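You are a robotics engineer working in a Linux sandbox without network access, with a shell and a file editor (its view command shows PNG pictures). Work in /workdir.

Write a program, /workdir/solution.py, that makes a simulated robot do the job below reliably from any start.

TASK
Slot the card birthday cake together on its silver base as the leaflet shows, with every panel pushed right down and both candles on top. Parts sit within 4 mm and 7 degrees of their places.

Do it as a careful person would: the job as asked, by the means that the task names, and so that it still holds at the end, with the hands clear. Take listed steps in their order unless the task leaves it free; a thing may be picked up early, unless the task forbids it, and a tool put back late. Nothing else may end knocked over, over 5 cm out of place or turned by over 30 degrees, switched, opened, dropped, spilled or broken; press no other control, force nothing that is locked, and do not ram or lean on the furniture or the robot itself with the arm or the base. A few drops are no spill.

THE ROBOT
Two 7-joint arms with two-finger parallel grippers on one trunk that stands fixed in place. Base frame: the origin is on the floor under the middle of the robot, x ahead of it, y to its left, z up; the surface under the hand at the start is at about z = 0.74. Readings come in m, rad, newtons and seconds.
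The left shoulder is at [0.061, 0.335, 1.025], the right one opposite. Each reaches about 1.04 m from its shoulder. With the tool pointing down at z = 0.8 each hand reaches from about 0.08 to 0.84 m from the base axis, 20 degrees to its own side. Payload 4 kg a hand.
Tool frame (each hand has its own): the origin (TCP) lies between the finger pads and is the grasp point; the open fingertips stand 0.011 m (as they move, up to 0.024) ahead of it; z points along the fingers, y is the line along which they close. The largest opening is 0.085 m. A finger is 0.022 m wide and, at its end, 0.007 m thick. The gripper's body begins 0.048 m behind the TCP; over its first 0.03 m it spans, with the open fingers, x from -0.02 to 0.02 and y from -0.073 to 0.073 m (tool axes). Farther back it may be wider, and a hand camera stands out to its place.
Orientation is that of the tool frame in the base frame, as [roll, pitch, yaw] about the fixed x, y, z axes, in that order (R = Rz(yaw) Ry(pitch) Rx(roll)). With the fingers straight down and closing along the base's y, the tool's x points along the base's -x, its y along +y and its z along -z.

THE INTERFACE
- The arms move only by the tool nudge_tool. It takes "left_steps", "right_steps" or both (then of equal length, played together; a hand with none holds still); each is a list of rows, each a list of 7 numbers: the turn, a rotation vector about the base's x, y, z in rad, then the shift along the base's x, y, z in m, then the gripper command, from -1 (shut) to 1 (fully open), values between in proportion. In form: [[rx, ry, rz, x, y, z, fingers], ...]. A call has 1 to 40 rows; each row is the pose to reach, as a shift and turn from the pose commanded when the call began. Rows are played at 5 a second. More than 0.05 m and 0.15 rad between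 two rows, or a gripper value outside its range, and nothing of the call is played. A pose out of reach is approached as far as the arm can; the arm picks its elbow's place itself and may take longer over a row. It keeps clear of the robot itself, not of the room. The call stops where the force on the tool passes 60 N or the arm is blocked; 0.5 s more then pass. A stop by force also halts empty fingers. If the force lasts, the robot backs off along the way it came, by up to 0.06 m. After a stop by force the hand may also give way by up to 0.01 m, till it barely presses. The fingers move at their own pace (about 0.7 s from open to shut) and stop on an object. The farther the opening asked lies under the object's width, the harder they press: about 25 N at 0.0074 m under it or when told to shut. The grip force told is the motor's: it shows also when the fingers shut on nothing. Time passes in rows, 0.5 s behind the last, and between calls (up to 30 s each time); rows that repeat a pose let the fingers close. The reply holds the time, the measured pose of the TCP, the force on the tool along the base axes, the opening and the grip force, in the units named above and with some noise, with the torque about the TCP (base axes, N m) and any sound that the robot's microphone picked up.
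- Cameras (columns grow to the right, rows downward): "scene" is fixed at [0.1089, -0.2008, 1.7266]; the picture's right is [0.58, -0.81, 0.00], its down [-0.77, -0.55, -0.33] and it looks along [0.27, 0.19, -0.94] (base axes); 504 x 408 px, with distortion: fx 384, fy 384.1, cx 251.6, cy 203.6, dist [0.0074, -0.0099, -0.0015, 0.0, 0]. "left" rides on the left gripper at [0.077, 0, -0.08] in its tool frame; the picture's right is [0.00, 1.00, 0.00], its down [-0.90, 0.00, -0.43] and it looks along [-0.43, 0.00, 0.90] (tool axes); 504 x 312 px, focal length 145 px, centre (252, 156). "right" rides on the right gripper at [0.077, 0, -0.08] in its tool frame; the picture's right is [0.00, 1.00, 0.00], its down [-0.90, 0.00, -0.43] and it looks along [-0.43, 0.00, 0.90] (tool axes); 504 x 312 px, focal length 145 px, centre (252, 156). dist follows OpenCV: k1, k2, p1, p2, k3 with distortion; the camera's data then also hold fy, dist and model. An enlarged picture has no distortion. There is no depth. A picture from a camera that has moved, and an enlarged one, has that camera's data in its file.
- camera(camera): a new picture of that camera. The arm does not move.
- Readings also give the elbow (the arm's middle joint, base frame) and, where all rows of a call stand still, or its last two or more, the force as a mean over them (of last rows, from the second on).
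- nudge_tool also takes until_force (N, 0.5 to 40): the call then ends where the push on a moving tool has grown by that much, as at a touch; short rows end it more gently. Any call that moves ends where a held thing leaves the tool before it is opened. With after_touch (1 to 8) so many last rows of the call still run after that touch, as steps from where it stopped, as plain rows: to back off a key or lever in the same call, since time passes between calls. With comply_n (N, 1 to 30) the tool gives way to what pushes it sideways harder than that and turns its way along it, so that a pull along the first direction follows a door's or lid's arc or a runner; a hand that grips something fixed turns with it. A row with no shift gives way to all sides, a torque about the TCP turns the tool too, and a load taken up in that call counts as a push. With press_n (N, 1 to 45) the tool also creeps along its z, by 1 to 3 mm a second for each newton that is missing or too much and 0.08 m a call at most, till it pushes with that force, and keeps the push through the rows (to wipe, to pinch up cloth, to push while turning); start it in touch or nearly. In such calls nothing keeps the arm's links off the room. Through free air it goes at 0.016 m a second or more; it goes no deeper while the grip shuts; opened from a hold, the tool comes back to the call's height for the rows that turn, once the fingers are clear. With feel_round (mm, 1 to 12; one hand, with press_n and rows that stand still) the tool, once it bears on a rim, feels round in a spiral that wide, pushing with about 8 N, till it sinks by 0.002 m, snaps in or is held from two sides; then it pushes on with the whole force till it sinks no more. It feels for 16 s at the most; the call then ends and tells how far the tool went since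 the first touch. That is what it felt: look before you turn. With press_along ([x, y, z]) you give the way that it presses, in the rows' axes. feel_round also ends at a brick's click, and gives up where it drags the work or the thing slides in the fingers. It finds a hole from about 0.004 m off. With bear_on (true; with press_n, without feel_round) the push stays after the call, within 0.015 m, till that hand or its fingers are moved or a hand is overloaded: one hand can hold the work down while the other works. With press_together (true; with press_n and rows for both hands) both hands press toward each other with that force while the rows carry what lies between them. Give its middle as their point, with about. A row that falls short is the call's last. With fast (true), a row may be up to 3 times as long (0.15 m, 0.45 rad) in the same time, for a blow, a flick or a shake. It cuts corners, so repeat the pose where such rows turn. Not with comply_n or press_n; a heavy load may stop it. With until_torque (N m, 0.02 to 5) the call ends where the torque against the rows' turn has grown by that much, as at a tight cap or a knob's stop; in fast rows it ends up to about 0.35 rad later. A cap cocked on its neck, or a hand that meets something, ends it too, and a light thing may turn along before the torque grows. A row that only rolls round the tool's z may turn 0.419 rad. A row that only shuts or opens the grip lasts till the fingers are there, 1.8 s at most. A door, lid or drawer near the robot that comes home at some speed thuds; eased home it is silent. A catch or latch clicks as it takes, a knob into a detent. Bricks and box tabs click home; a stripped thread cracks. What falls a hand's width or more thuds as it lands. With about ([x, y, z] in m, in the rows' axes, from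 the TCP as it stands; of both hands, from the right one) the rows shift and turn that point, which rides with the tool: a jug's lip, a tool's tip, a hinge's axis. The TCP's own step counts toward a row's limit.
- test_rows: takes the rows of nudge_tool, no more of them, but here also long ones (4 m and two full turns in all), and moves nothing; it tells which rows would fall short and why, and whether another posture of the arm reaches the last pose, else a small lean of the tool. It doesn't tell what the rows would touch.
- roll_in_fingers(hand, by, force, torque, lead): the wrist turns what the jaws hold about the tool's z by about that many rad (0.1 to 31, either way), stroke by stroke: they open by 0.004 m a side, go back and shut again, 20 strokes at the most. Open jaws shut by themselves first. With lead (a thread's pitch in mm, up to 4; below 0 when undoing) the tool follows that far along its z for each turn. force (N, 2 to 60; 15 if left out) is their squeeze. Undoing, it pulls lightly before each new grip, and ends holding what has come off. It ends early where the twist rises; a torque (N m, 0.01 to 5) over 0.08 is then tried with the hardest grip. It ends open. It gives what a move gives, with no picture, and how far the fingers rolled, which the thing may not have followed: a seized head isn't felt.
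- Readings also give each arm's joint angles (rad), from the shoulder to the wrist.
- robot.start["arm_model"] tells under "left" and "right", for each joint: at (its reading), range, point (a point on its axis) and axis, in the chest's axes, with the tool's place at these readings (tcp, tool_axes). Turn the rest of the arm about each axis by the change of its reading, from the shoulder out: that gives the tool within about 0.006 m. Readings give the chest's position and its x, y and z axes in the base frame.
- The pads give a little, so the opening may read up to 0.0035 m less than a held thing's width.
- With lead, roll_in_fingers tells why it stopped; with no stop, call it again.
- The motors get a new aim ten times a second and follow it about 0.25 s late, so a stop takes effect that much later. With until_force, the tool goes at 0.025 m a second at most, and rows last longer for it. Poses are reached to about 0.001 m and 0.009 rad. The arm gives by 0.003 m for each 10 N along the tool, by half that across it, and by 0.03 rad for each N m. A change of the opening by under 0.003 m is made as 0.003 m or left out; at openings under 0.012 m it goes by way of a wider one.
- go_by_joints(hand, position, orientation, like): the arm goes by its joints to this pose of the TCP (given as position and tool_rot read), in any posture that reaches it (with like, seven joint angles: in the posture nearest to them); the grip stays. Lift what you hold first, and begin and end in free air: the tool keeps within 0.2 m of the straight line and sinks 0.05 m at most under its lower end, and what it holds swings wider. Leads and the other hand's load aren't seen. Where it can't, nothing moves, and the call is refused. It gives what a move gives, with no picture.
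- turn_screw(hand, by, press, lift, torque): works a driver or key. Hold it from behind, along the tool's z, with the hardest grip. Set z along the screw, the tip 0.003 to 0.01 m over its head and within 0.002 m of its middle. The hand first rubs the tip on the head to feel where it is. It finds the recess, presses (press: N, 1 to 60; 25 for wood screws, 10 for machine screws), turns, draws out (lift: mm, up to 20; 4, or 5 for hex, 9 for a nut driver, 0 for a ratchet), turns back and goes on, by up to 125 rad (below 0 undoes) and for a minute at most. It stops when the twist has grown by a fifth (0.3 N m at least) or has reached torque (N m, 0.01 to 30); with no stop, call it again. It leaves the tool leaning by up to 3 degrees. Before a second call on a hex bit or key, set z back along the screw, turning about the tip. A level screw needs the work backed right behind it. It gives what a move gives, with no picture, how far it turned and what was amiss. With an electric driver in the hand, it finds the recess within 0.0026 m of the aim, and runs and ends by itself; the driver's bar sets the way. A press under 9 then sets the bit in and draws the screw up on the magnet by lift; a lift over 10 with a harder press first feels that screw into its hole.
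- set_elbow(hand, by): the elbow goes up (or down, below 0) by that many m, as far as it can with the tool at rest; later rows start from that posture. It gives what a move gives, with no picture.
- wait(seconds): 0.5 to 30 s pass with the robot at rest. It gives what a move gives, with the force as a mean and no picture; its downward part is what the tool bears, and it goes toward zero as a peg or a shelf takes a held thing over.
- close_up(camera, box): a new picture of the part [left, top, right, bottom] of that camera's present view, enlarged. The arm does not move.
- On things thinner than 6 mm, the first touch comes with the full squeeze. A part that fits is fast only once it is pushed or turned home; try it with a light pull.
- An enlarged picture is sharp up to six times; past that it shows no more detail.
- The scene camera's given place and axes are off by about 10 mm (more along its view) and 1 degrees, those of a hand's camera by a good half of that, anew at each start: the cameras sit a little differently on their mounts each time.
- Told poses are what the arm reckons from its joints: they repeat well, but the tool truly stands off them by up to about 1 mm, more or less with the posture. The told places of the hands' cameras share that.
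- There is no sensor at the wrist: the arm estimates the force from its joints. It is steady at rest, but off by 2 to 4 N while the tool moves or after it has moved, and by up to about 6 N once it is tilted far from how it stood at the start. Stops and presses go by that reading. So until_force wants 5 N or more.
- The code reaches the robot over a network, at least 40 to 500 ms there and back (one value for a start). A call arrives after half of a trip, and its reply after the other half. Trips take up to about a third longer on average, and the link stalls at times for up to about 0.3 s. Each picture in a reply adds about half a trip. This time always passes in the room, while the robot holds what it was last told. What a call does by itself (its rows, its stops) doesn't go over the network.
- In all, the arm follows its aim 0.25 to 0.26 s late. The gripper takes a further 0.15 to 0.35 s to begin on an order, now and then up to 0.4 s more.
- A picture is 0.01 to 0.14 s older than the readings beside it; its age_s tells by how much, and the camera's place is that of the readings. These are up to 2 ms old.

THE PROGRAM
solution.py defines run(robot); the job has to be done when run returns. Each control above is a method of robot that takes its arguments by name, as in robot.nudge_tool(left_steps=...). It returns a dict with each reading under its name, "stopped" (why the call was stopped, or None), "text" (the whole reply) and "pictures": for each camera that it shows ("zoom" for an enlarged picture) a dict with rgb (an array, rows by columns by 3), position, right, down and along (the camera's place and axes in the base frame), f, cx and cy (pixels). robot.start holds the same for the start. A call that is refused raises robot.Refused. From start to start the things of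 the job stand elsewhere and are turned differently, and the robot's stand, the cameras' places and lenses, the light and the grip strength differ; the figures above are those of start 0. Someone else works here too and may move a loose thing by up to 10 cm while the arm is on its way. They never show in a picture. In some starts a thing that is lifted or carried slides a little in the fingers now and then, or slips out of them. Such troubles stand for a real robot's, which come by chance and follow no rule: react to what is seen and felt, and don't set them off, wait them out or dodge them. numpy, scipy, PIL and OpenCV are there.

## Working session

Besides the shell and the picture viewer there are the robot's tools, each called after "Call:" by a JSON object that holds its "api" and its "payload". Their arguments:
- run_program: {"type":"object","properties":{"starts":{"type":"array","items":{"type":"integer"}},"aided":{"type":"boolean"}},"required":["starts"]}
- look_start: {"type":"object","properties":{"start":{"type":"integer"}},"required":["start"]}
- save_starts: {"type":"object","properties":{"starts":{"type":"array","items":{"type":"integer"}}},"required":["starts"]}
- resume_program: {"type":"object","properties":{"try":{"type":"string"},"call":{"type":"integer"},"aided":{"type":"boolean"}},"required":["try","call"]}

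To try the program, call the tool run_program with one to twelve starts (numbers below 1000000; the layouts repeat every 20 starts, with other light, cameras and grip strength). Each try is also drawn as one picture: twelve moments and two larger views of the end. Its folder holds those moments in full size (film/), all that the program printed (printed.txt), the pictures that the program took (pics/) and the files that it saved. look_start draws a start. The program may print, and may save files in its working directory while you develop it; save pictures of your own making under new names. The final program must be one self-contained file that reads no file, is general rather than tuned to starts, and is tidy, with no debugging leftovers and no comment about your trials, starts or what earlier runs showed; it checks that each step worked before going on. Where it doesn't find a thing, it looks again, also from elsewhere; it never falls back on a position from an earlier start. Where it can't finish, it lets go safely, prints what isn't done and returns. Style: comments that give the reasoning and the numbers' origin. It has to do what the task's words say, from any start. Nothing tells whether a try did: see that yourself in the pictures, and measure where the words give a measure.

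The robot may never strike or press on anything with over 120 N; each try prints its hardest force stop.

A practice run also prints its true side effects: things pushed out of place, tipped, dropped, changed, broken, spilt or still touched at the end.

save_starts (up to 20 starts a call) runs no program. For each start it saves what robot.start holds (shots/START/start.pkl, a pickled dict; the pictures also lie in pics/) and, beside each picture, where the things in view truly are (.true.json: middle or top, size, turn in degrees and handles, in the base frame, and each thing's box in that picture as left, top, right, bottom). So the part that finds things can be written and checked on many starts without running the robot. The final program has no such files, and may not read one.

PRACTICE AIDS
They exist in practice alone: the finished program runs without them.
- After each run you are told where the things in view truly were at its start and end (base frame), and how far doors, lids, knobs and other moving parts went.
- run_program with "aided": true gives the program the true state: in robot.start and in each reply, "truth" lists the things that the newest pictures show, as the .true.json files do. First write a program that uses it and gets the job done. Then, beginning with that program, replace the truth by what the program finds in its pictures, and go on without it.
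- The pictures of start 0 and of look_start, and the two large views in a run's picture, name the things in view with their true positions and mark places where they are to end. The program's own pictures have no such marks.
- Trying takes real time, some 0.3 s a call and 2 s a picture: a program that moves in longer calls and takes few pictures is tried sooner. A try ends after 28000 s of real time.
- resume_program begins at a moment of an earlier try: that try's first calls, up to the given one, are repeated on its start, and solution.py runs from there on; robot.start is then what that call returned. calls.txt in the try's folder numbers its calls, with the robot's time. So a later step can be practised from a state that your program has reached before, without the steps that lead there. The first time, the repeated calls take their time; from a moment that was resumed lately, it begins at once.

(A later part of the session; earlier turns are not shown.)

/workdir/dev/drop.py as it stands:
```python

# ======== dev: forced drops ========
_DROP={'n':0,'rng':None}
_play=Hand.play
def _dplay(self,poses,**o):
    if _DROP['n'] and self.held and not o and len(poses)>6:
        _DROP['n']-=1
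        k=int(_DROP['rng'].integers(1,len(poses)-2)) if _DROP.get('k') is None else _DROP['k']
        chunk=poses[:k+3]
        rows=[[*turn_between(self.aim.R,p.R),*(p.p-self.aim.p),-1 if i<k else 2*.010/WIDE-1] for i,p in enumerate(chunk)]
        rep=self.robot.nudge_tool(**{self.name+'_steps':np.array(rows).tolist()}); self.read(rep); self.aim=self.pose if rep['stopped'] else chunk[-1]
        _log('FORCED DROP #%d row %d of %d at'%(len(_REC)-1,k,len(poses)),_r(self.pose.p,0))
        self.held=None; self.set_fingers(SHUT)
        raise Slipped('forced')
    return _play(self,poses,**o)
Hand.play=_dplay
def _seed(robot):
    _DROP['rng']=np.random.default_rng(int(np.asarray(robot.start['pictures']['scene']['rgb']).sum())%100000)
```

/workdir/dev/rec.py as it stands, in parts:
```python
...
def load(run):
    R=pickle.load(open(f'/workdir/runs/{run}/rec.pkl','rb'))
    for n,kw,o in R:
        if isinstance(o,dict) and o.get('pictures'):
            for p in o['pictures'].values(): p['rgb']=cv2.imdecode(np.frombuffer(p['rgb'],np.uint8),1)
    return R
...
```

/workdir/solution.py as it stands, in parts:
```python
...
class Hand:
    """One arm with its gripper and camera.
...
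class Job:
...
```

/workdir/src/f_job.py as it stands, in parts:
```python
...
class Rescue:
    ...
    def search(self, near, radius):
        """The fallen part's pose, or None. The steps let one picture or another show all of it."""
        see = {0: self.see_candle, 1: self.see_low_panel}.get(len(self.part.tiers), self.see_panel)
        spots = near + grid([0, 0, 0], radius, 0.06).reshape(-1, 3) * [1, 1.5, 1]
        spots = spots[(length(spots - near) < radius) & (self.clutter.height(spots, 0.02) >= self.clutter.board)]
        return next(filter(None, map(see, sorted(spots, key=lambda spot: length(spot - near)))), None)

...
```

```bash
cd /workdir; for r in runs/056*; do dev/rs.sh $(basename $r) | sed -E 's/#[0-9]+ shove [^|]*\| //g' | grep -v 'fallen_candle at' | cut -c1-220; grep -c ' shove ' $r/log.txt; done
```

```text
== 056_start62
FORCED DROP #42 row 1 of 17 at [325,54,922]
(19 none) #135 retrieve candle False
#142 standing from guess [-0.2,-0.6,0] yaw 90.3 e1 ttilt 0
#146 grip q [0.499,0.606,-0.419,2.039,0.429,0.583,0.351] elbow [0.2709,0.2221,1.3722] [-0.3]
#148 held from guess [-1.1,0,0] tilt -0 e0 ttilt 0
HOLD [-1.5,0,51.6] [-0. -0. -0.]
#0 add candle
FORCED DROP #166 row 2 of 17 at [326,-26,960]
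#225 scoop True right width 2.6 [-0]
#228 held from guess [-0.3,-0,1.8] tilt -13.8 e1 ttilt 70
#231 swing SWING right q [-0.157,0.815,-0.061,1.518,-0.808,1.744,2.515] elbow [0.3611,-0.3832,1.3139]
#234 set_down q [-0.141,1.11,-0.035,1.517,-0.785,1.525,2.742] elbow [0.432,-0.3891,1.2122] [20.6!]
TROUBLE #239 the fingers missed it [-2.5]
#316 scoop True right width 2.6 [-0]
#319 held from guess [-1.7,-0,1.2] tilt -19.5 e1 ttilt 65
#322 swing SWING right q [-0.117,0.768,-0.019,1.522,-0.789,1.721,2.499] elbow [0.3499,-0.37,1.3272]
#325 set_down q [-0.103,1.065,-0.005,1.548,-0.775,1.454,2.737] elbow [0.4259,-0.373,1.2288] [7.3!]
#327 grip q [0.778,0.627,0.422,1.958,-0.424,0.646,2.056] elbow [0.241,-0.159,1.3639] [-1]
#331 retrieve candle True
#333 held from guess [-3.6,-0,1.1] tilt -0.8 e1 ttilt 1
HOLD [-4.4,0,49.7] [-0. -1. -0.]
#0 add candle
8
== 056_start64
FORCED DROP #42 row 1 of 17 at [277,24,923]
#151 scoop True right width 2.5 [0.3]
#154 held from guess [-1.6,0,-0.3] tilt -19.1 e1 ttilt 71
#157 swing SWING right q [-0.166,0.75,-0.194,1.712,-0.824,1.576,2.519] elbow [0.3411,-0.3822,1.3328]
#160 set_down q [-0.134,1.07,-0.155,1.709,-0.805,1.34,2.759] elbow [0.4239,-0.385,1.2279] [18.1!]
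#162 grip q [0.867,0.593,0.323,2.014,-0.377,0.592,1.859] elbow [0.2179,-0.1531,1.372] [-2.2]
#166 retrieve candle True
#168 held from guess [-2.5,-0,-0.5] tilt -0.1 e1 ttilt 2
HOLD [-3.9,0,49.2] [-0. -2. -0.]
#0 add candle
FORCED DROP #186 row 2 of 17 at [276,105,959]
#270 scoop True left width 2.5 [-0.2]
#273 held from guess [-4.5,0,-2.4] tilt -20.8 e2 ttilt 73
#276 swing SWING left q [-0.398,0.801,-0.147,1.621,-0.644,1.784,2.613] elbow [0.3361,0.4519,1.3179]
#279 set_down q [-0.354,1.079,-0.115,1.613,-0.588,1.522,2.806] elbow [0.4059,0.4639,1.2238] [33.5!]
#281 grip q [0.522,0.499,0.251,2.21,-0.298,0.469,2.098] elbow [0.2379,0.234,1.394] [-1]
#285 retrieve candle True
#287 held from guess [-1.3,0,-0] tilt 0.1 e2 ttilt 1
HOLD [-0.8,-0,50.9] [-0. -1. -0.]
#0 add candle
12
== 056_start71
FORCED DROP #42 row 3 of 17 at [340,-124,961]
(19 none) #126 retrieve candle False
#133 standing from guess [-3.3,2.6,0] yaw 90 e11 ttilt 0
#137 grip q [0.885,0.799,-0.274,1.534,0.264,0.846,0.312] elbow [0.2551,0.101,1.3191] [-0.7]
#139 held from guess [-2.6,0,10.1] tilt -0.4 e1 ttilt 0
HOLD [-2.4,-0,41.4] [-0. -0. -0.]
#0 add candle
FORCED DROP #157 row 5 of 17 at [365,-53,960]
#247 scoop True left width 2.4 [-0.3]
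#250 held from guess [-1,-0,-2.3] tilt -15.5 e1 ttilt 72
#253 swing SWING left q [-0.066,0.834,-0.106,1.517,-0.897,1.67,2.45] elbow [0.37,0.3562,1.3079]
#256 set_down q [-0.044,1.114,-0.082,1.503,-0.871,1.496,2.674] elbow [0.437,0.352,1.211] [30.6!]
#258 grip q [0.866,0.681,0.391,1.836,-0.419,0.709,1.906] elbow [0.237,0.1311,1.35] [-3.7]
#262 retrieve candle True
#264 held from guess [-2.5,0,0.1] tilt 0.6 e2 ttilt 1
HOLD [-2.3,-0,48.2] [-0. -1. -0.]
#0 add candle
6
== 056_start72
FORCED DROP #42 row 2 of 17 at [376,75,959]
#132 scoop True right width 2.3 [-0]
#135 held from guess [-1.9,-0,-0.8] tilt -18.4 e2 ttilt 64
#138 swing SWING right q [0.03,0.85,-0.082,1.323,-0.885,1.642,2.297] elbow [0.376,-0.326,1.3031]
#141 set_down q [0.054,1.124,-0.054,1.349,-0.869,1.431,2.552] elbow [0.439,-0.3152,1.2071] [4.7]
#143 grip q [0.871,0.778,0.435,1.62,-0.426,0.843,1.876] elbow [0.2561,-0.106,1.322] [-2]
#147 retrieve candle True
#149 held from guess [-2.3,0,0.5] tilt 0.1 e1 ttilt 1
HOLD [-2.7,0,49.3] [-0. -1. -0.]
#0 add candle
FORCED DROP #167 row 2 of 17 at [375,154,960]
#319 scoop True left width 2.3 [-0.1]
#322 held from guess [-0.3,0,-0] tilt -11.6 e0 ttilt 62
#325 swing SWING left q [-0.414,0.895,-0.222,1.211,-0.557,1.869,2.409] elbow [0.3578,0.467,1.289]
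#328 set_down q [-0.394,1.155,-0.194,1.251,-0.478,1.607,2.592] elbow [0.413,0.483,1.1961] [11.5!]
#330 grip q [0.229,0.616,0.129,1.927,-0.164,0.616,2.143] elbow [0.2989,0.2801,1.368] [-2.7]
#334 retrieve candle True
#336 held from guess [-0.6,0,0.5] tilt -0.2 e0 ttilt 1
HOLD [-1.5,-0,48.7] [-0. -1. -0.]
#0 add candle
17
```

```bash
cd /workdir && for r in runs/056*; do grep -B2 ' set_down ' $r/log.txt | grep 'push short' | cut -c1-150; done; python - <<'E'
import pickle,numpy as np
for run,a,b in (('056_start64',276,281),('056_start62',231,236),('056_start71',253,258)):
    R=pickle.load(open('/workdir/runs/%s/rec.pkl'%run,'rb'))
    h='right' if run.endswith('62') else 'left'
    for i in range(a,b):
        n,k,o=R[i]
        if isinstance(o,dict) and 'left_elbow' in o:
            print(i,n,o[h+'_position'],o[h+'_ft_force'],o[h+'_ft_torque'],o['stopped'])
E
```

```text
 497.8 #233 push short 20.6 lat [19.04, 0.91] F [-1.2, -2.1, 1.8] stop 
 707.4 #324 push short 7.3 lat [6.07, 1.51] F [-2.3, -0.8, 0.6] stop 
 401.6 #159 push short 18.1 lat [16.88, 0.87] F [-2.0, 1.0, 5.4] stop 
 716.6 #278 push short 33.5 lat [32.79, -2.62] F [-0.2, 0.6, 3.9] stop 
 544.4 #255 push short 30.6 lat [29.68, -1.35] F [-1.1, 1.2, 4.9] stop 
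 344.6 #140 push short 4.7 lat [4.07, 0.62] F [-2.8, 1.7, 10.0]  
 810.6 #327 push short 11.5 lat [10.34, -0.97] F [1.3, 1.1, 1.9] stop 
276 go_by_joints [0.3856, 0.233, 0.9934] [0.4, 3.1, -1.1] [-0.33, 0.39, 0.12] None
277 nudge_tool [0.3866, 0.2315, 0.8409] [-1.4, 0.4, 7.9] [0.56, -0.29, 0.4] None
278 nudge_tool [0.387, 0.2294, 0.8381] [-0.2, 0.6, 3.9] [0.15, -0.02, 0.15] stopped in row 3 (left hand): the force on the tool changed by as much as was asked; the commanded pose now lies on the row's line, as far along as the tool got
279 nudge_tool [0.3871, 0.2291, 0.836] [0.0, -0.5, 7.5] [0.31, -0.26, 0.04] None
280 nudge_tool [0.3741, 0.2156, 0.802] [-0.2, 2.1, -0.4] [-0.29, 0.13, -0.05] None
231 go_by_joints [0.433, -0.1488, 0.9917] [-0.6, -2.8, 0.4] [-0.07, -0.18, -0.38] None
232 nudge_tool [0.4327, -0.1491, 0.8403] [-0.2, -3.3, -0.2] [0.17, -0.22, -0.39] None
233 nudge_tool [0.4339, -0.1492, 0.8272] [-1.2, -2.1, 1.8] [-0.08, -0.14, -0.53] stopped in row 6 (right hand): the force on the tool changed by as much as was asked; the commanded pose now lies on the row's line, as far along as the tool got
234 nudge_tool [0.434, -0.1494, 0.8259] [-1.6, -2.7, 7.4] [-0.63, -0.51, -0.56] None
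235 nudge_tool [0.4229, -0.1351, 0.7995] [-0.6, -0.1, 0.0] [-0.11, -0.15, -0.11] None
253 go_by_joints [0.4359, 0.0823, 0.9929] [-2.0, 1.5, 0.7] [-0.28, -0.22, 0.13] None
254 nudge_tool [0.4363, 0.0818, 0.8427] [-1.8, 2.0, 2.7] [0.12, -0.38, 0.18] None
255 nudge_tool [0.4367, 0.0802, 0.8394] [-1.1, 1.2, 4.9] [0.06, -0.36, -0.11] stopped in row 4 (left hand): the force on the tool changed by as much as was asked; the commanded pose now lies on the row's line, as far along as the tool got
256 nudge_tool [0.4371, 0.0812, 0.8385] [-1.1, -0.4, 9.1] [0.36, -0.63, -0.03] None
257 nudge_tool [0.425, 0.0662, 0.799] [0.9, -0.7, 1.3] [0.06, 0.1, -0.02] None
```

```bash
cd /workdir && cat > dev/x14.py <<'E'
# forced drops in a whole job: each candle is dropped once on its first carry
_take=Job.take
def _dtake(job,part,pose):
    _take(job,part,pose)
    k=job.parts.index(part)
    if k in _DROP['which']: _DROP['which'].remove(k); _DROP['n']=1; _DROP['k']=int(_DROP['rng'].choice([1,2,2,3,4,5,6,7,8,9,10,12,14]))
Job.take=_dtake
_dplay0=Hand.play
def _dplay2(self,poses,**o):
    if _DROP['n'] and _DROP.get('k') is not None and len(poses)>6: _DROP['k']=min(_DROP['k'],len(poses)-3)
    return _dplay0(self,poses,**o)
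Hand.play=_dplay2
_run2=run
def run(robot):
    _seed(robot)
    _DROP['which']=[10,11]
    _run2(robot)
E
cat src/*.py dev/wrap.py dev/drop.py dev/x14.py > solution.py; python -c "import solution"
```

```text
(no output)
```

Call:
{"api": "run_program", "payload": {"starts": [60,64,72,71,67,65], "aided": true}}

```text
start 60: the program ran to its end; ended at 3569 s after 1633 calls; force stops 0; side effects: none; picture: runs/057_start60/film.png
truly, at the start (base frame, m): low pink card panel middle [0.378, 0.255, 0.771], turned -90.0 degrees; medium pink card panel middle [0.547, 0.255, 0.785], turned -90.0 degrees; tall pink card panel middle [0.603, 0.255, 0.798], turned -90.0 degrees; medium pink card panel middle [0.491, 0.255, 0.785], turned -90.0 degrees; low pink card panel middle [0.434, 0.255, 0.771], turned -90.0 degrees; low cream card panel middle [0.434, -0.325, 0.767], turned -90.0 degrees; medium cream card panel middle [0.49, -0.325, 0.781], turned -90.0 degrees; tall cream card panel middle [0.602, -0.325, 0.794], turned -90.0 degrees; medium cream card panel middle [0.546, -0.325, 0.781], turned -90.0 degrees; low cream card panel middle [0.378, -0.325, 0.767], turned -90.0 degrees; card candle middle [0.375, 0.005, 0.777], turned -90.0 degrees; card candle middle [0.375, -0.075, 0.777], turned -90.0 degrees; slotted silver base middle [0.515, -0.035, 0.756], turned -90.0 degrees; blue project board middle [0.49, -0.035, 0.751], turned -90.0 degrees; birthday cake leaflet middle [0.793, -0.01, 0.873], turned -95.0 degrees
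truly, at the end (base frame, m): low pink card panel middle [0.457, -0.034, 0.775], turned -92.0 degrees; medium pink card panel middle [0.545, -0.036, 0.789], turned -92.0 degrees; tall pink card panel middle [0.515, -0.035, 0.802], turned -92.0 degrees; medium pink card panel middle [0.485, -0.035, 0.789], turned -92.0 degrees; low pink card panel middle [0.573, -0.038, 0.775], turned -92.0 degrees; low cream card panel middle [0.517, 0.022, 0.779], turned -2.0 degrees; medium cream card panel middle [0.514, -0.066, 0.793], turned -2.0 degrees; tall cream card panel middle [0.515, -0.036, 0.806], turned -2.0 degrees; medium cream card panel middle [0.516, -0.006, 0.793], turned -2.0 degrees; low cream card panel middle [0.513, -0.094, 0.779], turned -1.0 degrees; card candle middle [0.33, 0.125, 0.741], turned -1.0 degrees; card candle middle [0.379, -0.072, 0.777], turned -91.0 degrees; slotted silver base middle [0.515, -0.035, 0.756], turned -92.0 degrees; blue project board middle [0.494, -0.033, 0.751], turned -91.0 degrees; birthday cake leaflet middle [0.793, -0.01, 0.873], turned -95.0 degrees
The cake is not finished: the fallen candle could not be picked up.
Not put in: candle, candle

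start 64: the program ran to its end; ended at 3268 s after 1811 calls; force stops 0; side effects: none; picture: runs/057_start64/film.png
truly, at the start (base frame, m): low pink card panel middle [0.278, 0.355, 0.771], turned -90.0 degrees; medium pink card panel middle [0.447, 0.355, 0.785], turned -90.0 degrees; tall pink card panel middle [0.503, 0.355, 0.798], turned -90.0 degrees; medium pink card panel middle [0.391, 0.355, 0.785], turned -90.0 degrees; low pink card panel middle [0.334, 0.355, 0.771], turned -90.0 degrees; low cream card panel middle [0.334, -0.225, 0.767], turned -90.0 degrees; medium cream card panel middle [0.39, -0.225, 0.781], turned -90.0 degrees; tall cream card panel middle [0.502, -0.225, 0.794], turned -90.0 degrees; medium cream card panel middle [0.446, -0.225, 0.781], turned -90.0 degrees; low cream card panel middle [0.278, -0.225, 0.767], turned -90.0 degrees; card candle middle [0.275, 0.105, 0.777], turned -90.0 degrees; card candle middle [0.275, 0.025, 0.777], turned -90.0 degrees; slotted silver base middle [0.415, 0.065, 0.756], turned -90.0 degrees; birthday cake leaflet middle [0.684, 0.133, 0.873], turned -90.0 degrees; blue project board middle [0.39, 0.065, 0.751], turned -90.0 degrees
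truly, at the end (base frame, m): low pink card panel middle [0.356, 0.064, 0.774], turned -90.0 degrees; medium pink card panel middle [0.444, 0.065, 0.788], turned -90.0 degrees; tall pink card panel middle [0.414, 0.065, 0.801], turned -90.0 degrees; medium pink card panel middle [0.384, 0.065, 0.788], turned -90.0 degrees; low pink card panel middle [0.472, 0.065, 0.774], turned -89.0 degrees; low cream card panel middle [0.413, 0.123, 0.779], turned 0.0 degrees; medium cream card panel middle [0.414, 0.034, 0.793], turned 0.0 degrees; tall cream card panel middle [0.413, 0.065, 0.806], turned 0.0 degrees; medium cream card panel middle [0.413, 0.095, 0.793], turned 0.0 degrees; low cream card panel middle [0.414, 0.006, 0.779], turned 0.0 degrees; card candle middle [0.404, 0.045, 0.788], turned -173.0 degrees; card candle middle [0.413, 0.05, 0.862], turned 0.0 degrees; birthday cake leaflet middle [0.684, 0.133, 0.873], turned -90.0 degrees; slotted silver base middle [0.414, 0.065, 0.756], turned -89.0 degrees; blue project board middle [0.39, 0.065, 0.751], turned -90.0 degrees
The cake is not finished: the candle was not found.
Not put in: candle

start 72: the program ran to its end; ended at 3665 s after 1604 calls; force stops 0; side effects: none; picture: runs/057_start72/film.png
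truly, at the start (base frame, m): low pink card panel middle [0.378, 0.405, 0.771], turned -90.0 degrees; medium pink card panel middle [0.547, 0.405, 0.785], turned -90.0 degrees; tall pink card panel middle [0.603, 0.405, 0.798], turned -90.0 degrees; medium pink card panel middle [0.491, 0.405, 0.785], turned -90.0 degrees; low pink card panel middle [0.434, 0.405, 0.771], turned -90.0 degrees; low cream card panel middle [0.434, -0.175, 0.767], turned -90.0 degrees; medium cream card panel middle [0.49, -0.175, 0.781], turned -90.0 degrees; tall cream card panel middle [0.602, -0.175, 0.794], turned -90.0 degrees; medium cream card panel middle [0.546, -0.175, 0.781], turned -90.0 degrees; low cream card panel middle [0.378, -0.175, 0.767], turned -90.0 degrees; card candle middle [0.375, 0.155, 0.777], turned -90.0 degrees; card candle middle [0.375, 0.075, 0.777], turned -90.0 degrees; slotted silver base middle [0.515, 0.115, 0.756], turned -90.0 degrees; blue project board middle [0.49, 0.115, 0.751], turned -90.0 degrees
truly, at the end (base frame, m): low pink card panel middle [0.456, 0.114, 0.774], turned -90.0 degrees; medium pink card panel middle [0.544, 0.114, 0.788], turned -90.0 degrees; tall pink card panel middle [0.514, 0.114, 0.801], turned -90.0 degrees; medium pink card panel middle [0.484, 0.114, 0.788], turned -90.0 degrees; low pink card panel middle [0.572, 0.114, 0.774], turned -90.0 degrees; low cream card panel middle [0.514, 0.172, 0.779], turned 0.0 degrees; medium cream card panel middle [0.513, 0.084, 0.793], turned 0.0 degrees; tall cream card panel middle [0.514, 0.114, 0.806], turned 0.0 degrees; medium cream card panel middle [0.514, 0.144, 0.793], turned 0.0 degrees; low cream card panel middle [0.513, 0.056, 0.779], turned 0.0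 degrees; card candle middle [0.414, 0.107, 0.751], turned -15.0 degrees; card candle middle [0.375, 0.075, 0.777], turned -90.0 degrees; slotted silver base middle [0.514, 0.114, 0.756], turned -90.0 degrees; blue project board middle [0.49, 0.115, 0.751], turned -90.0 degrees; birthday cake leaflet middle [0.806, 0.153, 0.873], turned -85.0 degrees
The cake is not finished: the fallen candle could not be picked up.
Not put in: candle, candle

start 71: the program ran to its end; ended at 552 s after 306 calls; force stops 0; side effects: none; picture: runs/057_start71/film.png
truly, at the start (base frame, m): low pink card panel middle [0.328, 0.205, 0.771], turned -90.0 degrees; medium pink card panel middle [0.497, 0.205, 0.785], turned -90.0 degrees; tall pink card panel middle [0.553, 0.205, 0.798], turned -90.0 degrees; medium pink card panel middle [0.441, 0.205, 0.785], turned -90.0 degrees; low pink card panel middle [0.384, 0.205, 0.771], turned -90.0 degrees; low cream card panel middle [0.384, -0.375, 0.767], turned -90.0 degrees; medium cream card panel middle [0.44, -0.375, 0.781], turned -90.0 degrees; tall cream card panel middle [0.552, -0.375, 0.794], turned -90.0 degrees; medium cream card panel middle [0.496, -0.375, 0.781], turned -90.0 degrees; low cream card panel middle [0.328, -0.375, 0.767], turned -90.0 degrees; card candle middle [0.325, -0.045, 0.777], turned -90.0 degrees; card candle middle [0.325, -0.125, 0.777], turned -90.0 degrees; slotted silver base middle [0.465, -0.085, 0.756], turned -90.0 degrees; blue project board middle [0.44, -0.085, 0.751], turned -90.0 degrees; birthday cake leaflet middle [0.765, -0.023, 0.873], turned -76.0 degrees
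truly, at the end (base frame, m): low pink card panel middle [0.402, -0.086, 0.774], turned -90.0 degrees; medium pink card panel middle [0.49, -0.086, 0.788], turned -90.0 degrees; tall pink card panel middle [0.46, -0.086, 0.801], turned -90.0 degrees; medium pink card panel middle [0.43, -0.086, 0.788], turned -90.0 degrees; low pink card panel middle [0.518, -0.086, 0.774], turned -90.0 degrees; low cream card panel middle [0.461, -0.028, 0.779], turned 0.0 degrees; medium cream card panel middle [0.46, -0.116, 0.793], turned 0.0 degrees; tall cream card panel middle [0.46, -0.086, 0.806], turned 0.0 degrees; medium cream card panel middle [0.46, -0.056, 0.793], turned 0.0 degrees; low cream card panel middle [0.46, -0.144, 0.779], turned 0.0 degrees; card candle middle [0.434, -0.076, 0.825], turned -57.0 degrees; card candle middle [0.325, -0.125, 0.777], turned -90.0 degrees; slotted silver base middle [0.46, -0.086, 0.756], turned -90.0 degrees; blue project board middle [0.44, -0.085, 0.751], turned -90.0 degrees; birthday cake leaflet middle [0.765, -0.023, 0.873], turned -76.0 degrees
The cake is not finished: the fallen candle could not be picked up.
Not put in: candle, candle

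start 67: the program ran to its end; ended at 3655 s after 1720 calls; force stops 0; side effects: none; picture: runs/057_start67/film.png
truly, at the start (base frame, m): low pink card panel middle [0.428, 0.305, 0.771], turned -90.0 degrees; medium pink card panel middle [0.597, 0.305, 0.785], turned -90.0 degrees; tall pink card panel middle [0.653, 0.305, 0.798], turned -90.0 degrees; medium pink card panel middle [0.541, 0.305, 0.785], turned -90.0 degrees; low pink card panel middle [0.484, 0.305, 0.771], turned -90.0 degrees; low cream card panel middle [0.484, -0.275, 0.767], turned -90.0 degrees; medium cream card panel middle [0.54, -0.275, 0.781], turned -90.0 degrees; tall cream card panel middle [0.652, -0.275, 0.794], turned -90.0 degrees; medium cream card panel middle [0.596, -0.275, 0.781], turned -90.0 degrees; low cream card panel middle [0.428, -0.275, 0.767], turned -90.0 degrees; card candle middle [0.425, 0.055, 0.777], turned -90.0 degrees; card candle middle [0.425, -0.025, 0.777], turned -90.0 degrees; slotted silver base middle [0.565, 0.015, 0.756], turned -90.0 degrees; blue project board middle [0.54, 0.015, 0.751], turned -90.0 degrees; birthday cake leaflet middle [0.851, -0.047, 0.873], turned -95.0 degrees
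truly, at the end (base frame, m): low pink card panel middle [0.51, 0.014, 0.774], turned -89.0 degrees; medium pink card panel middle [0.598, 0.015, 0.788], turned -89.0 degrees; tall pink card panel middle [0.568, 0.015, 0.801], turned -89.0 degrees; medium pink card panel middle [0.538, 0.014, 0.788], turned -89.0 degrees; low pink card panel middle [0.626, 0.015, 0.774], turned -89.0 degrees; low cream card panel middle [0.567, 0.073, 0.779], turned 1.0 degrees; medium cream card panel middle [0.569, -0.015, 0.793], turned 1.0 degrees; tall cream card panel middle [0.568, 0.015, 0.806], turned 1.0 degrees; medium cream card panel middle [0.568, 0.045, 0.793], turned 1.0 degrees; low cream card panel middle [0.569, -0.043, 0.779], turned 1.0 degrees; card candle middle [0.463, -0.011, 0.751], turned 127.0 degrees; card candle middle [0.425, -0.025, 0.777], turned -90.0 degrees; slotted silver base middle [0.568, 0.015, 0.756], turned -89.0 degrees; birthday cake leaflet middle [0.851, -0.047, 0.873], turned -95.0 degrees; blue project board middle [0.54, 0.015, 0.751], turned -90.0 degrees
The cake is not finished: the fallen candle could not be picked up.
Not put in: candle, candle

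start 65: the program ran to its end; ended at 3777 s after 1676 calls; force stops 0; side effects: none; picture: runs/057_start65/film.png
truly, at the start (base frame, m): low pink card panel middle [0.278, 0.255, 0.771], turned -90.0 degrees; medium pink card panel middle [0.447, 0.255, 0.785], turned -90.0 degrees; tall pink card panel middle [0.503, 0.255, 0.798], turned -90.0 degrees; medium pink card panel middle [0.391, 0.255, 0.785], turned -90.0 degrees; low pink card panel middle [0.334, 0.255, 0.771], turned -90.0 degrees; low cream card panel middle [0.334, -0.325, 0.767], turned -90.0 degrees; medium cream card panel middle [0.39, -0.325, 0.781], turned -90.0 degrees; tall cream card panel middle [0.502, -0.325, 0.794], turned -90.0 degrees; medium cream card panel middle [0.446, -0.325, 0.781], turned -90.0 degrees; low cream card panel middle [0.278, -0.325, 0.767], turned -90.0 degrees; card candle middle [0.275, 0.005, 0.777], turned -90.0 degrees; card candle middle [0.275, -0.075, 0.777], turned -90.0 degrees; birthday cake leaflet middle [0.688, 0.094, 0.873], turned -94.0 degrees; slotted silver base middle [0.415, -0.035, 0.756], turned -90.0 degrees; blue project board middle [0.39, -0.035, 0.751], turned -90.0 degrees
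truly, at the end (base frame, m): low pink card panel middle [0.358, -0.031, 0.774], turned -91.0 degrees; medium pink card panel middle [0.446, -0.033, 0.788], turned -91.0 degrees; tall pink card panel middle [0.416, -0.032, 0.801], turned -91.0 degrees; medium pink card panel middle [0.386, -0.032, 0.788], turned -91.0 degrees; low pink card panel middle [0.474, -0.033, 0.774], turned -91.0 degrees; low cream card panel middle [0.417, 0.026, 0.779], turned -1.0 degrees; medium cream card panel middle [0.416, -0.062, 0.793], turned -1.0 degrees; tall cream card panel middle [0.416, -0.032, 0.806], turned -1.0 degrees; medium cream card panel middle [0.417, -0.002, 0.793], turned -1.0 degrees; low cream card panel middle [0.416, -0.09, 0.779], turned -1.0 degrees; card candle middle [0.311, -0.049, 0.751], turned -24.0 degrees; card candle middle [0.275, -0.075, 0.777], turned -90.0 degrees; birthday cake leaflet middle [0.688, 0.094, 0.873], turned -94.0 degrees; slotted silver base middle [0.416, -0.033, 0.756], turned -91.0 degrees; blue project board middle [0.39, -0.035, 0.751], turned -90.0 degrees
The cake is not finished: the fallen candle could not be picked up.
Not put in: candle, candle
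```

```bash
cd /workdir; for s in 60 72; do dev/rs.sh 057_start$s | cut -c1-230 | head -24; done
```

```text
== 057_start60
FORCED DROP #266 row 3 of 17 at [388,-2,960]
#273 fallen_candle at [347,4,757] up 180 tilt 105 0.83 e2 ttilt 106
#285 shove right [350,-23,751] -> [350,103] True goal [347,122] [3.3!] [0.3] [0.3] [0.3] [0.2] [0.5] [0.4] [0.4] | #290 fallen_candle at [324,78,747] up -110 tilt 102 0.95 e1 ttilt 101
#301 shove left [351,69,751] -> [229,80] True goal [214,94] [2.8] [0.3] [0.4] [0.5] [-0] [-0.1] [-0.5] | #305 fallen_candle at [318,81,742] up -95 tilt 90 0.99 e2 ttilt 90
#312 shove left [290,94,741] -> [314,98] True goal [329,82] [2.9!] [0.3] [0.9!] | #316 fallen_candle at [322,81,741] up -90 tilt 91 0.97 e0 ttilt 90
#323 shove left [293,92,741] -> [314,98] True goal [332,82] [2.8!] [0.3] [2.5!] | #327 fallen_candle at [320,81,742] up -88 tilt 89 0.99 e1 ttilt 90
#334 shove left [293,74,741] -> [315,74] True goal [334,82] [2.9] [0.3] [0.3!] | #338 fallen_candle at [322,81,742] up -89 tilt 90 0.96 e1 ttilt 90
#345 shove left [298,55,741] -> [309,59] True goal [325,82] [2.7] [0.3] [0.4] | #349 fallen_candle at [319,81,742] up -76 tilt 90 0.99 e1 ttilt 90
#357 shove left [288,85,741] -> [313,99] True goal [332,87] [2.7!] [0.3] [0.6] [2.4!] | #361 fallen_candle at [322,84,741] up -90 tilt 87 0.97 e1 ttilt 90
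#368 shove left [293,95,741] -> [314,100] True goal [332,85] [2.7!] [0.3] [0.8!] | #372 fallen_candle at [322,84,742] up -89 tilt 92 0.97 e1 ttilt 90
#379 shove left [295,77,741] -> [315,77] True goal [334,84] [2.9!] [0.3] [0.4!] | #383 fallen_candle at [322,84,742] up -89 tilt 86 0.97 e1 ttilt 90
#390 shove left [297,58,741] -> [309,62] True goal [325,85] [3!] [0.3] [0.2] | #394 fallen_candle at [320,85,741] up -79 tilt 90 0.99 e1 ttilt 90
#402 shove left [290,90,741] -> [313,101] True goal [332,89] [2.8!] [0.3] [0.3] [2.4!] | #406 fallen_candle at [322,85,743] up -89 tilt 89 0.99 e2 ttilt 90
#413 shove left [293,96,741] -> [314,102] True goal [331,87] [2.9] [0.3] [0.9!] | #417 fallen_candle at [322,86,742] up -89 tilt 88 0.98 e1 ttilt 90
#424 shove left [294,111,741] -> [313,107] True goal [327,82] [2.8] [0.2] [0.6!] | #428 fallen_candle at [323,86,742] up -90 tilt 91 0.98 e1 ttilt 90
#435 shove left [294,81,741] -> [313,85] True goal [332,89] [3.2!] [0.3] [0.7!] | #439 fallen_candle at [322,86,743] up -89 tilt 89 0.99 e2 ttilt 90
#446 shove left [297,60,741] -> [309,64] True goal [325,87] [2.9] [0.1] [0.5] | #450 fallen_candle at [320,86,742] up -80 tilt 91 0.99 e1 ttilt 90
#458 shove left [290,92,741] -> [313,103] True goal [332,90] [2.8] [0.2] [0.4] [1.2!] | #462 fallen_candle at [322,87,742] up -89 tilt 89 0.97 e1 ttilt 90
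#469 shove left [293,98,741] -> [314,104] True goal [332,89] [2.8] [0.3] [1.1!] | #473 fallen_candle at [322,88,742] up -89 tilt 89 0.98 e1 ttilt 90
#480 shove left [294,114,741] -> [314,109] True goal [327,84] [2.9!] [0.3] [0.4!] | #484 fallen_candle at [322,88,743] up -90 tilt 89 0.98 e2 ttilt 90
#491 shove left [295,82,741] -> [315,82] True goal [334,89] [2.7] [0.3] [0.5!] | #495 fallen_candle at [322,88,743] up -89 tilt 93 0.95 e2 ttilt 90
#502 shove left [298,63,741] -> [309,66] True goal [325,90] [2.7] [0.3] [0.3] | #506 fallen_candle at [320,90,742] up -77 tilt 90 0.99 e1 ttilt 90
#514 shove left [289,94,741] -> [312,106] True goal [331,94] [2.9!] [0.3] [0.2] [2.1!] | #518 fallen_candle at [322,91,743] up -90 tilt 91 0.98 e2 ttilt 90
== 057_start72
FORCED DROP #265 row 8 of 17 at [450,124,959]
#272 fallen_candle at [411,108,752] up -109 tilt 90 0.92 e1 ttilt 90
#279 shove left [380,107,750] -> [390,101] True goal [413,107] [3.2] [0.3] [0.5] | #283 fallen_candle at [411,108,752] up -109 tilt 90 0.94 e1 ttilt 90
#290 shove left [403,63,750] -> [404,75] True goal [412,112] [3.4] [0.4] [0.4] | #294 fallen_candle at [411,108,753] up -109 tilt 89 0.94 e2 ttilt 90
#301 shove left [380,107,750] -> [390,101] True goal [413,107] [3.4!] [0.3] [0.3] | #305 fallen_candle at [411,108,753] up -109 tilt 91 0.94 e2 ttilt 90
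#312 shove left [403,63,750] -> [404,75] True goal [412,112] [3.2] [0.4] [0.6] | #316 fallen_candle at [411,108,752] up -109 tilt 89 0.95 e2 ttilt 90
#323 shove left [380,107,750] -> [390,100] True goal [413,107] [3.3!] [0.3] [0.4] | #327 fallen_candle at [411,108,753] up -109 tilt 90 0.94 e2 ttilt 90
#334 shove left [403,63,750] -> [404,75] True goal [412,112] [3.4!] [0.3] [0.4] | #338 fallen_candle at [411,108,752] up -109 tilt 90 0.95 e2 ttilt 90
#345 shove left [380,107,750] -> [390,100] True goal [413,107] [3.3!] [0.3] [0.3] | #349 fallen_candle at [411,108,753] up -109 tilt 90 0.94 e2 ttilt 90
#356 shove left [403,63,750] -> [404,75] True goal [412,112] [3.3] [0.4] [0.4] | #360 fallen_candle at [411,108,752] up -109 tilt 91 0.94 e1 ttilt 90
#367 shove left [380,107,750] -> [390,101] True goal [413,107] [3.3!] [0.3] [0.3] | #371 fallen_candle at [411,108,752] up -109 tilt 90 0.94 e2 ttilt 90
#378 shove left [403,63,750] -> [404,75] True goal [412,112] [3.1!] [0.3] [0.8] | #382 fallen_candle at [411,108,752] up -109 tilt 90 0.94 e1 ttilt 90
#389 shove left [380,107,750] -> [390,101] True goal [413,107] [3.3!] [0.3] [0.5] | #393 fallen_candle at [411,108,752] up -109 tilt 90 0.94 e1 ttilt 90
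#400 shove left [403,63,750] -> [404,75] True goal [412,112] [3.4] [0.4] [0.5] | #404 fallen_candle at [411,108,752] up -109 tilt 90 0.94 e2 ttilt 90
#411 shove left [380,107,750] -> [390,101] True goal [413,107] [3.4!] [0.3] [0.2] | #415 fallen_candle at [411,108,752] up -109 tilt 90 0.95 e1 ttilt 90
#422 shove left [404,63,750] -> [405,75] True goal [412,112] [3.3!] [0.3] [0.3] | #426 fallen_candle at [411,108,753] up -109 tilt 89 0.95 e2 ttilt 90
#433 shove left [380,107,750] -> [390,100] True goal [414,107] [3.3!] [0.3] [0.4] | #437 fallen_candle at [411,108,752] up -109 tilt 91 0.94 e1 ttilt 90
#444 shove left [404,63,750] -> [405,75] True goal [412,112] [3.4] [0.4] [0.4] | #448 fallen_candle at [411,108,753] up -109 tilt 90 0.95 e2 ttilt 90
#455 shove left [380,107,750] -> [390,101] True goal [413,107] [3.1] [0.4] [0.7] | #459 fallen_candle at [411,108,752] up -109 tilt 89 0.94 e1 ttilt 90
#466 shove left [404,63,750] -> [405,75] True goal [412,112] [3.4] [0.4] [0.5] | #470 fallen_candle at [411,108,753] up -109 tilt 90 0.95 e2 ttilt 90
#477 shove left [380,107,750] -> [390,101] True goal [413,107] [3.6!] [0.3] [0.2] | #481 fallen_candle at [411,108,752] up -109 tilt 90 0.94 e1 ttilt 90
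#488 shove left [404,63,750] -> [405,75] True goal [412,112] [3.2] [0.4] [0.6] | #492 fallen_candle at [411,108,753] up -109 tilt 90 0.95 e3 ttilt 90
#499 shove left [380,107,750] -> [390,101] True goal [413,107] [3.6!] [0.3] [0.1] | #503 fallen_candle at [411,108,752] up -109 tilt 91 0.94 e2 ttilt 90Exception ignored on flushing sys.stdout:
BrokenPipeError: [Errno 32] Broken pipe
Traceback (most recent call last):
  File "<stdin>", line 14, in <module>
BrokenPipeError: [Errno 32] Broken pipe
```

```bash
cd /workdir && for s in 64 71 67 65; do dev/rs.sh 057_start$s | cut -c1-200 | head -12; done
```

```text
== 057_start64
TROUBLE #86 it slipped out of the fingers
#90 fallen at [363,354,779] up -180 tilt 62 0.86 e2 ttilt 61
#102 shove left [368,441,766] -> [368,305] False goal [363,226] [-0.3] [0] [-0.1] [-0.1] [0.1] [-0.2] [-0.3] [-0.5] | #104 fallen at [373,321,765] up 180 tilt 90 0.84 e2 ttilt 90
#116 shove left [350,381,763] -> [350,255] True goal [399,223] [0.4] [-0.2] [0.3] [0] [0] [0] [0.1] [0.5] | #118 fallen at [386,284,760] up -159 tilt 96 0.90 e1 ttilt 96
#127 shove left [357,367,763] -> [365,295] True goal [404,226] [-0.1] [0.2] [0.1] [0.3] [-0.4] | #129 fallen at [398,249,758] up -156 tilt 94 0.89 e1 ttilt 94
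#140 shove left [421,304,754] -> [322,261] False goal [343,217] [0.2] [0.3] [-0.1] [0] [0.2] [-0.1] [-0.4] | #142 fallen at [390,246,752] up -149 tilt 92 0.90 e1 ttilt 90
#153 shove left [408,301,751] -> [321,248] True goal [341,205] [3.5!] [0.4] [0.2] [0.3] [0.1] [0.4] [2!] | #155 fallen at [354,205,752] up -110 tilt 90 0.88 e2 ttilt 90
#166 shove left [440,186,751] -> [333,225] True goal [253,232] [3.3!] [0.3] [0.4] [0.5] [0.6] [0.4] [0.4] | #168 fallen at [253,228,752] up -99 tilt 90 0.89 e1 ttilt 90
#175 scoop True left width 2.5 [0.2]
#178 held from guess [-0.7,-0.8,-1.7] tilt -2.3 e1 ttilt 2
#182 set_down q [0.281,0.469,-0.033,2.04,0.007,0.66,-0.318] elbow [0.244,0.282,1.4] [4!]
== 057_start71
FORCED DROP #265 row 12 of 17 at [447,-98,961]
#272 fallen_candle at [430,-79,828] up 18 tilt 89 0.86 e4 ttilt 90
#279 shove right [398,-60,800] -> [405,-70] False goal [432,-80] [0.1] [0.3] [0.2] | #283 fallen_candle at [431,-79,828] up 24 tilt 92 0.85 e3 ttilt 90
TROUBLE #283 the fallen candle could not be picked up
#288 fallen_candle at [430,-79,827] up 24 tilt 91 0.84 e3 ttilt 90
#295 shove right [390,-69,800] -> [398,-78] False goal [433,-80] [-0] [0.3] [0.2] | #299 fallen_candle at [432,-78,828] up 31 tilt 92 0.88 e4 ttilt 90
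TROUBLE #299 the fallen candle could not be picked up
#304 fallen_candle at [432,-78,827] up 31 tilt 92 0.83 e3 ttilt 90
TROUBLE #304 the fallen candle could not be picked up
== 057_start67
FORCED DROP #266 row 8 of 17 at [503,24,960]
(12 none) #329 fallen_candle at [470,11,759] up -123 tilt 90 0.53 e2 ttilt 90
#338 shove right [480,-14,763] -> [454,-5] True goal [457,13] [3] [-0.4] [0.1] [-0.1] | #343 fallen_candle at [461,17,752] up -123 tilt 90 0.94 e2 ttilt 90
#351 shove right [465,-20,751] -> [455,-10] True goal [459,21] [3.4!] [0.3] [0.2] | #356 fallen_candle at [461,17,751] up -122 tilt 89 0.92 e2 ttilt 90
#363 shove left [427,16,751] -> [436,6] True goal [464,15] [3.5] [0.4] [0.8] | #367 fallen_candle at [463,16,751] up -120 tilt 88 0.92 e3 ttilt 90
#374 shove left [457,58,751] -> [466,49] True goal [464,14] [3.3] [0.3] [0.5] | #378 fallen_candle at [463,14,751] up -127 tilt 89 0.92 e3 ttilt 90
#386 shove right [469,-21,751] -> [452,-8] True goal [457,21] [3.4!] [0.3] [0.2] | #391 fallen_candle at [458,18,751] up -137 tilt 90 0.92 e2 ttilt 90
#398 shove left [458,56,751] -> [464,45] True goal [458,16] [3.3!] [0.3] [0.4] | #402 fallen_candle at [459,17,751] up -144 tilt 90 0.92 e2 ttilt 90
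#409 shove left [457,50,751] -> [462,37] True goal [459,13] [3.3] [0.4] [2.3] | #413 fallen_candle at [459,14,751] up -145 tilt 90 0.91 e3 ttilt 90
#420 shove left [458,47,751] -> [462,36] True goal [459,12] [3.3] [0.3] [0.3] | #424 fallen_candle at [455,14,751] up -163 tilt 90 0.91 e2 ttilt 90
#431 shove left [457,43,751] -> [460,31] True goal [456,10] [3.4] [0.4] [0.3] | #435 fallen_candle at [456,11,751] up -166 tilt 90 0.90 e3 ttilt 90
== 057_start65
FORCED DROP #277 row 8 of 17 at [352,-22,960]
(12 none) #339 fallen_candle at [304,-43,759] up -133 tilt 93 0.53 e2 ttilt 90
#347 shove right [311,-65,754] -> [295,-49] False goal [294,-33] [-0.3] [-0.1] [0.1] | #351 fallen_candle at [301,-36,753] up -126 tilt 89 0.93 e3 ttilt 90
#358 shove right [313,-64,751] -> [303,-57] True goal [298,-34] [2.9] [0.4] [0.5] | #362 fallen_candle at [299,-35,753] up -122 tilt 89 0.93 e3 ttilt 90
#369 shove right [269,-29,751] -> [284,-45] True goal [308,-42] [2.8] [0.4] [0.5] | #373 fallen_candle at [306,-39,753] up -115 tilt 89 0.93 e3 ttilt 90
#383 shove left [305,8,751] -> [294,-51] True goal [303,-88] [3.1] [0.3] [0.3] [0.2] [0.2] | #388 fallen_candle at [311,-47,754] up -114 tilt 90 0.93 e4 ttilt 90
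#395 shove right [282,-42,751] -> [291,-50] True goal [313,-49] [2.9] [0.4] [0.6] | #399 fallen_candle at [311,-48,753] up -114 tilt 89 0.94 e3 ttilt 90
#406 shove right [316,-91,751] -> [319,-73] True goal [311,-45] [3] [0.4] [0.2] | #410 fallen_candle at [311,-47,752] up -114 tilt 88 0.93 e3 ttilt 90
#417 shove right [300,-92,751] -> [302,-80] True goal [312,-44] [2.9] [0.4] [0.4] | #421 fallen_candle at [311,-46,753] up -115 tilt 89 0.94 e3 ttilt 90
#428 shove right [282,-41,751] -> [291,-48] True goal [314,-48] [2.9] [0.4] [0.4] | #432 fallen_candle at [311,-47,753] up -115 tilt 90 0.93 e3 ttilt 90
#439 shove right [316,-90,751] -> [319,-72] True goal [312,-44] [3] [0.4] [0.3] | #443 fallen_candle at [311,-47,753] up -115 tilt 89 0.92 e3 ttilt 90Traceback (most recent call last):
  File "<stdin>", line 16, in <module>
BrokenPipeError: [Errno 32] Broken pipe
Traceback (most recent call last):
  File "<stdin>", line 14, in <module>
BrokenPipeError: [Errno 32] Broken pipe
```

```bash
cd /workdir && cat > dev/t41.py <<'E'
import glob,pickle,re,numpy as np
for d in sorted(glob.glob('runs/*_start*')):
    try: R=pickle.load(open(d+'/rec.pkl','rb'))
    except Exception: continue
    for i,(n,k,o) in enumerate(R):
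        if n in('nudge_tool','go_by_joints') and isinstance(o,dict) and o.get('stopped') and re.search('left the|leaves|slipp|no longer',o['stopped']):
            h='left' if 'left_steps' in k or k.get('hand')=='left' else 'right'
            j=i-1
            while j>0 and not (isinstance(R[j][2],dict) and h+'_position' in R[j][2] and R[j][0]=='nudge_tool' and h+'_steps' in R[j][1] and len(R[j][1][h+'_steps'])==1): j-=1
            g=R[j][2]
            rows=k.get(h+'_steps',[[0]*7])
            if any(r[6]>-1 for r in rows): continue
            print(d[5:],i,'calls since grip',i-j,'dt %.1f'%(o['clock']-g['clock']),'grip',np.round(np.array(g[h+'_position'])*1e3),'moved',np.round((np.array(o[h+'_position'])-g[h+'_position'])*1e3),o['stopped'][:20])
E
python dev/t41.py
```

```text
014_start2 96 calls since grip 2 dt 4.4 grip [441. 304. 834.] moved [  16. -197.  122.] stopped in row 11 (l
014_start28 76 calls since grip 1 dt 1.8 grip [541. 304. 834.] moved [ 0. -0. 21.] stopped in row 4 (le
014_start30 97 calls since grip 1 dt 1.9 grip [484. 256. 806.] moved [-1. -0. 20.] stopped in row 4 (le
014_start30 128 calls since grip 2 dt 3.8 grip [428. 256. 806.] moved [  49. -105.  122.] stopped in row 8 (le
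027_start28 59 calls since grip 1 dt 2.5 grip [597. 304. 831.] moved [  -1. -207.  122.] stopped in row 10 (l
028_start102 249 calls since grip 1 dt 1.5 grip [326. -25. 803.] moved [  2.  -1. 127.] stopped in row 5 (ri
028_start105 37 calls since grip 1 dt 2.6 grip [503. 254. 856.] moved [ -89. -289.  122.] stopped in row 12 (l
028_start106 297 calls since grip 1 dt 1.4 grip [326. -75. 802.] moved [  2.  -1. 130.] stopped in row 5 (ri
028_start110 69 calls since grip 1 dt 1.8 grip [597. 254. 832.] moved [  1. -18. 122.] stopped in row 5 (le
040_start7 64 calls since grip 1 dt 1.7 grip [597. 305. 830.] moved [  0. -31. 122.] stopped in row 5 (le
040_start7 236 calls since grip 1 dt 1.4 grip [545. 166. 831.] moved [  1.  -4. 131.] stopped in row 4 (le
043_start12 482 calls since grip 1 dt 1.6 grip [434. 404. 803.] moved [ 23. -46. 122.] stopped in row 6 (le
045_start14 219 calls since grip 1 dt 1.3 grip [397. 188. 830.] moved [  2. -10. 132.] stopped in row 4 (le
045_start14 428 calls since grip 3 dt 11.4 grip [208. 161. 767.] moved [161. -35. 167.] stopped in row 8 (le
047_start26 68 calls since grip 1 dt 2.5 grip [497. 256. 831.] moved [   0. -197.  123.] stopped in row 9 (le
047_start26 250 calls since grip 1 dt 1.4 grip [447. 115. 831.] moved [  1.  -3. 130.] stopped in row 4 (le
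048_start21 210 calls since grip 1 dt 1.3 grip [ 440. -261.  819.] moved [ -0.   0. 119.] stopped in row 5 (ri
051_start40 189 calls since grip 1 dt 2.4 grip [ 546. -308.  820.] moved [-23. 151. 123.] stopped in row 10 (r
051_start40 337 calls since grip 1 dt 1.3 grip [ 479. -183.  820.] moved [ -0.   1. 119.] stopped in row 5 (ri
052_start55 202 calls since grip 3 dt 9.4 grip [567. -20. 845.] moved [-53.  64. 102.] stopped in row 7 (ri
052_start55 587 calls since grip 1 dt 1.6 grip [482. 232. 791.] moved [  1.  -2. 119.] stopped in row 5 (le
052_start59 87 calls since grip 1 dt 2.7 grip [440. 306. 830.] moved [  -5. -291.  122.] stopped in row 12 (l
053_start61 281 calls since grip 1 dt 1.8 grip [326. -26. 803.] moved [  1.  -1. 140.] stopped in row 5 (ri
057_start64 86 calls since grip 1 dt 1.5 grip [390. 354. 830.] moved [  1. -10. 121.] stopped in row 5 (le
```

```bash
cd /workdir && ls dev old; grep -il 'drag\|press_n' dev/*.py old/*/*.py old/*.py 2>/dev/null; for f in dev/x*.py; do echo "$f: $(head -1 $f | cut -c1-150)"; done; grep -l 'press_n' runs/*/solution.py | cut -d/ -f2 | tr '\n' ' '
```

```text
dev:
capture.py
drop.py
e1.py
e10.py
e11.py
e12.py
e13.py
e14.py
e15.py
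e16.py
e17.py
e18.py
e19.py
e2.py
e3.py
e4.py
e5.py
e6.py
e7.py
e8.py
e9.py
ed.py
fallset.py
k2.py
k3.py
k4.py
k5.py
kin.py
lib0.py
rec.py
rect.py
rect2.py
rect3.py
regress.py
replay.py
rs.sh
sheet.py
summ.py
t1.py
t10.py
t11.py
t12.py
t13.py
t14.py
t15.py
t16.py
t17.py
t18.py
t19.py
t2.py
t20.py
t21.py
t22.py
t23.py
t24.py
t25.py
t26.py
t27.py
t28.py
t29.py
t3.py
t30.py
t31.py
t32.py
t4.py
t40.py
t41.py
t5.py
t6.py
t7.py
t8.py
t9.py
wrap.py
x0.py
x1.py
x10.py
x11.py
x12.py
x13.py
x14.py
x2.py
x3.py
x4.py
x5.py
x6.py
x7.py
x9.py

old:
a_head.py
b_see.py
c_parts.py
src_v2
src_v3
src_v4
src_v5
src_v6
src_v7
src_v8
dev/e14.py
dev/e15.py
dev/e16.py
dev/e19.py
dev/t18.py
dev/x11.py
old/src_v5/f_job.py
old/src_v6/f_job.py
old/src_v7/f_job.py
old/src_v8/f_job.py
dev/x0.py: 
dev/x1.py: def run(robot):
dev/x10.py: # forced drops in a whole job: each listed part is dropped once on its first carry
dev/x11.py: # the robot itself shoves and turns the base between steps, without telling the job
dev/x12.py: # where do dropped candles land?
dev/x13.py: # candles only: drop, rescue, check the hold, again
dev/x14.py: # forced drops in a whole job: each candle is dropped once on its first carry
dev/x2.py: def run(robot):
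dev/x3.py: def run(robot):
dev/x4.py: # forced drops in a whole job: each listed part is dropped once on its first carry
dev/x5.py: 
dev/x6.py: 
dev/x7.py: # forced drops on the pink panels only
dev/x9.py: # make the pink panels lean in their slots
018_start41 019_start1 026_start43 
```

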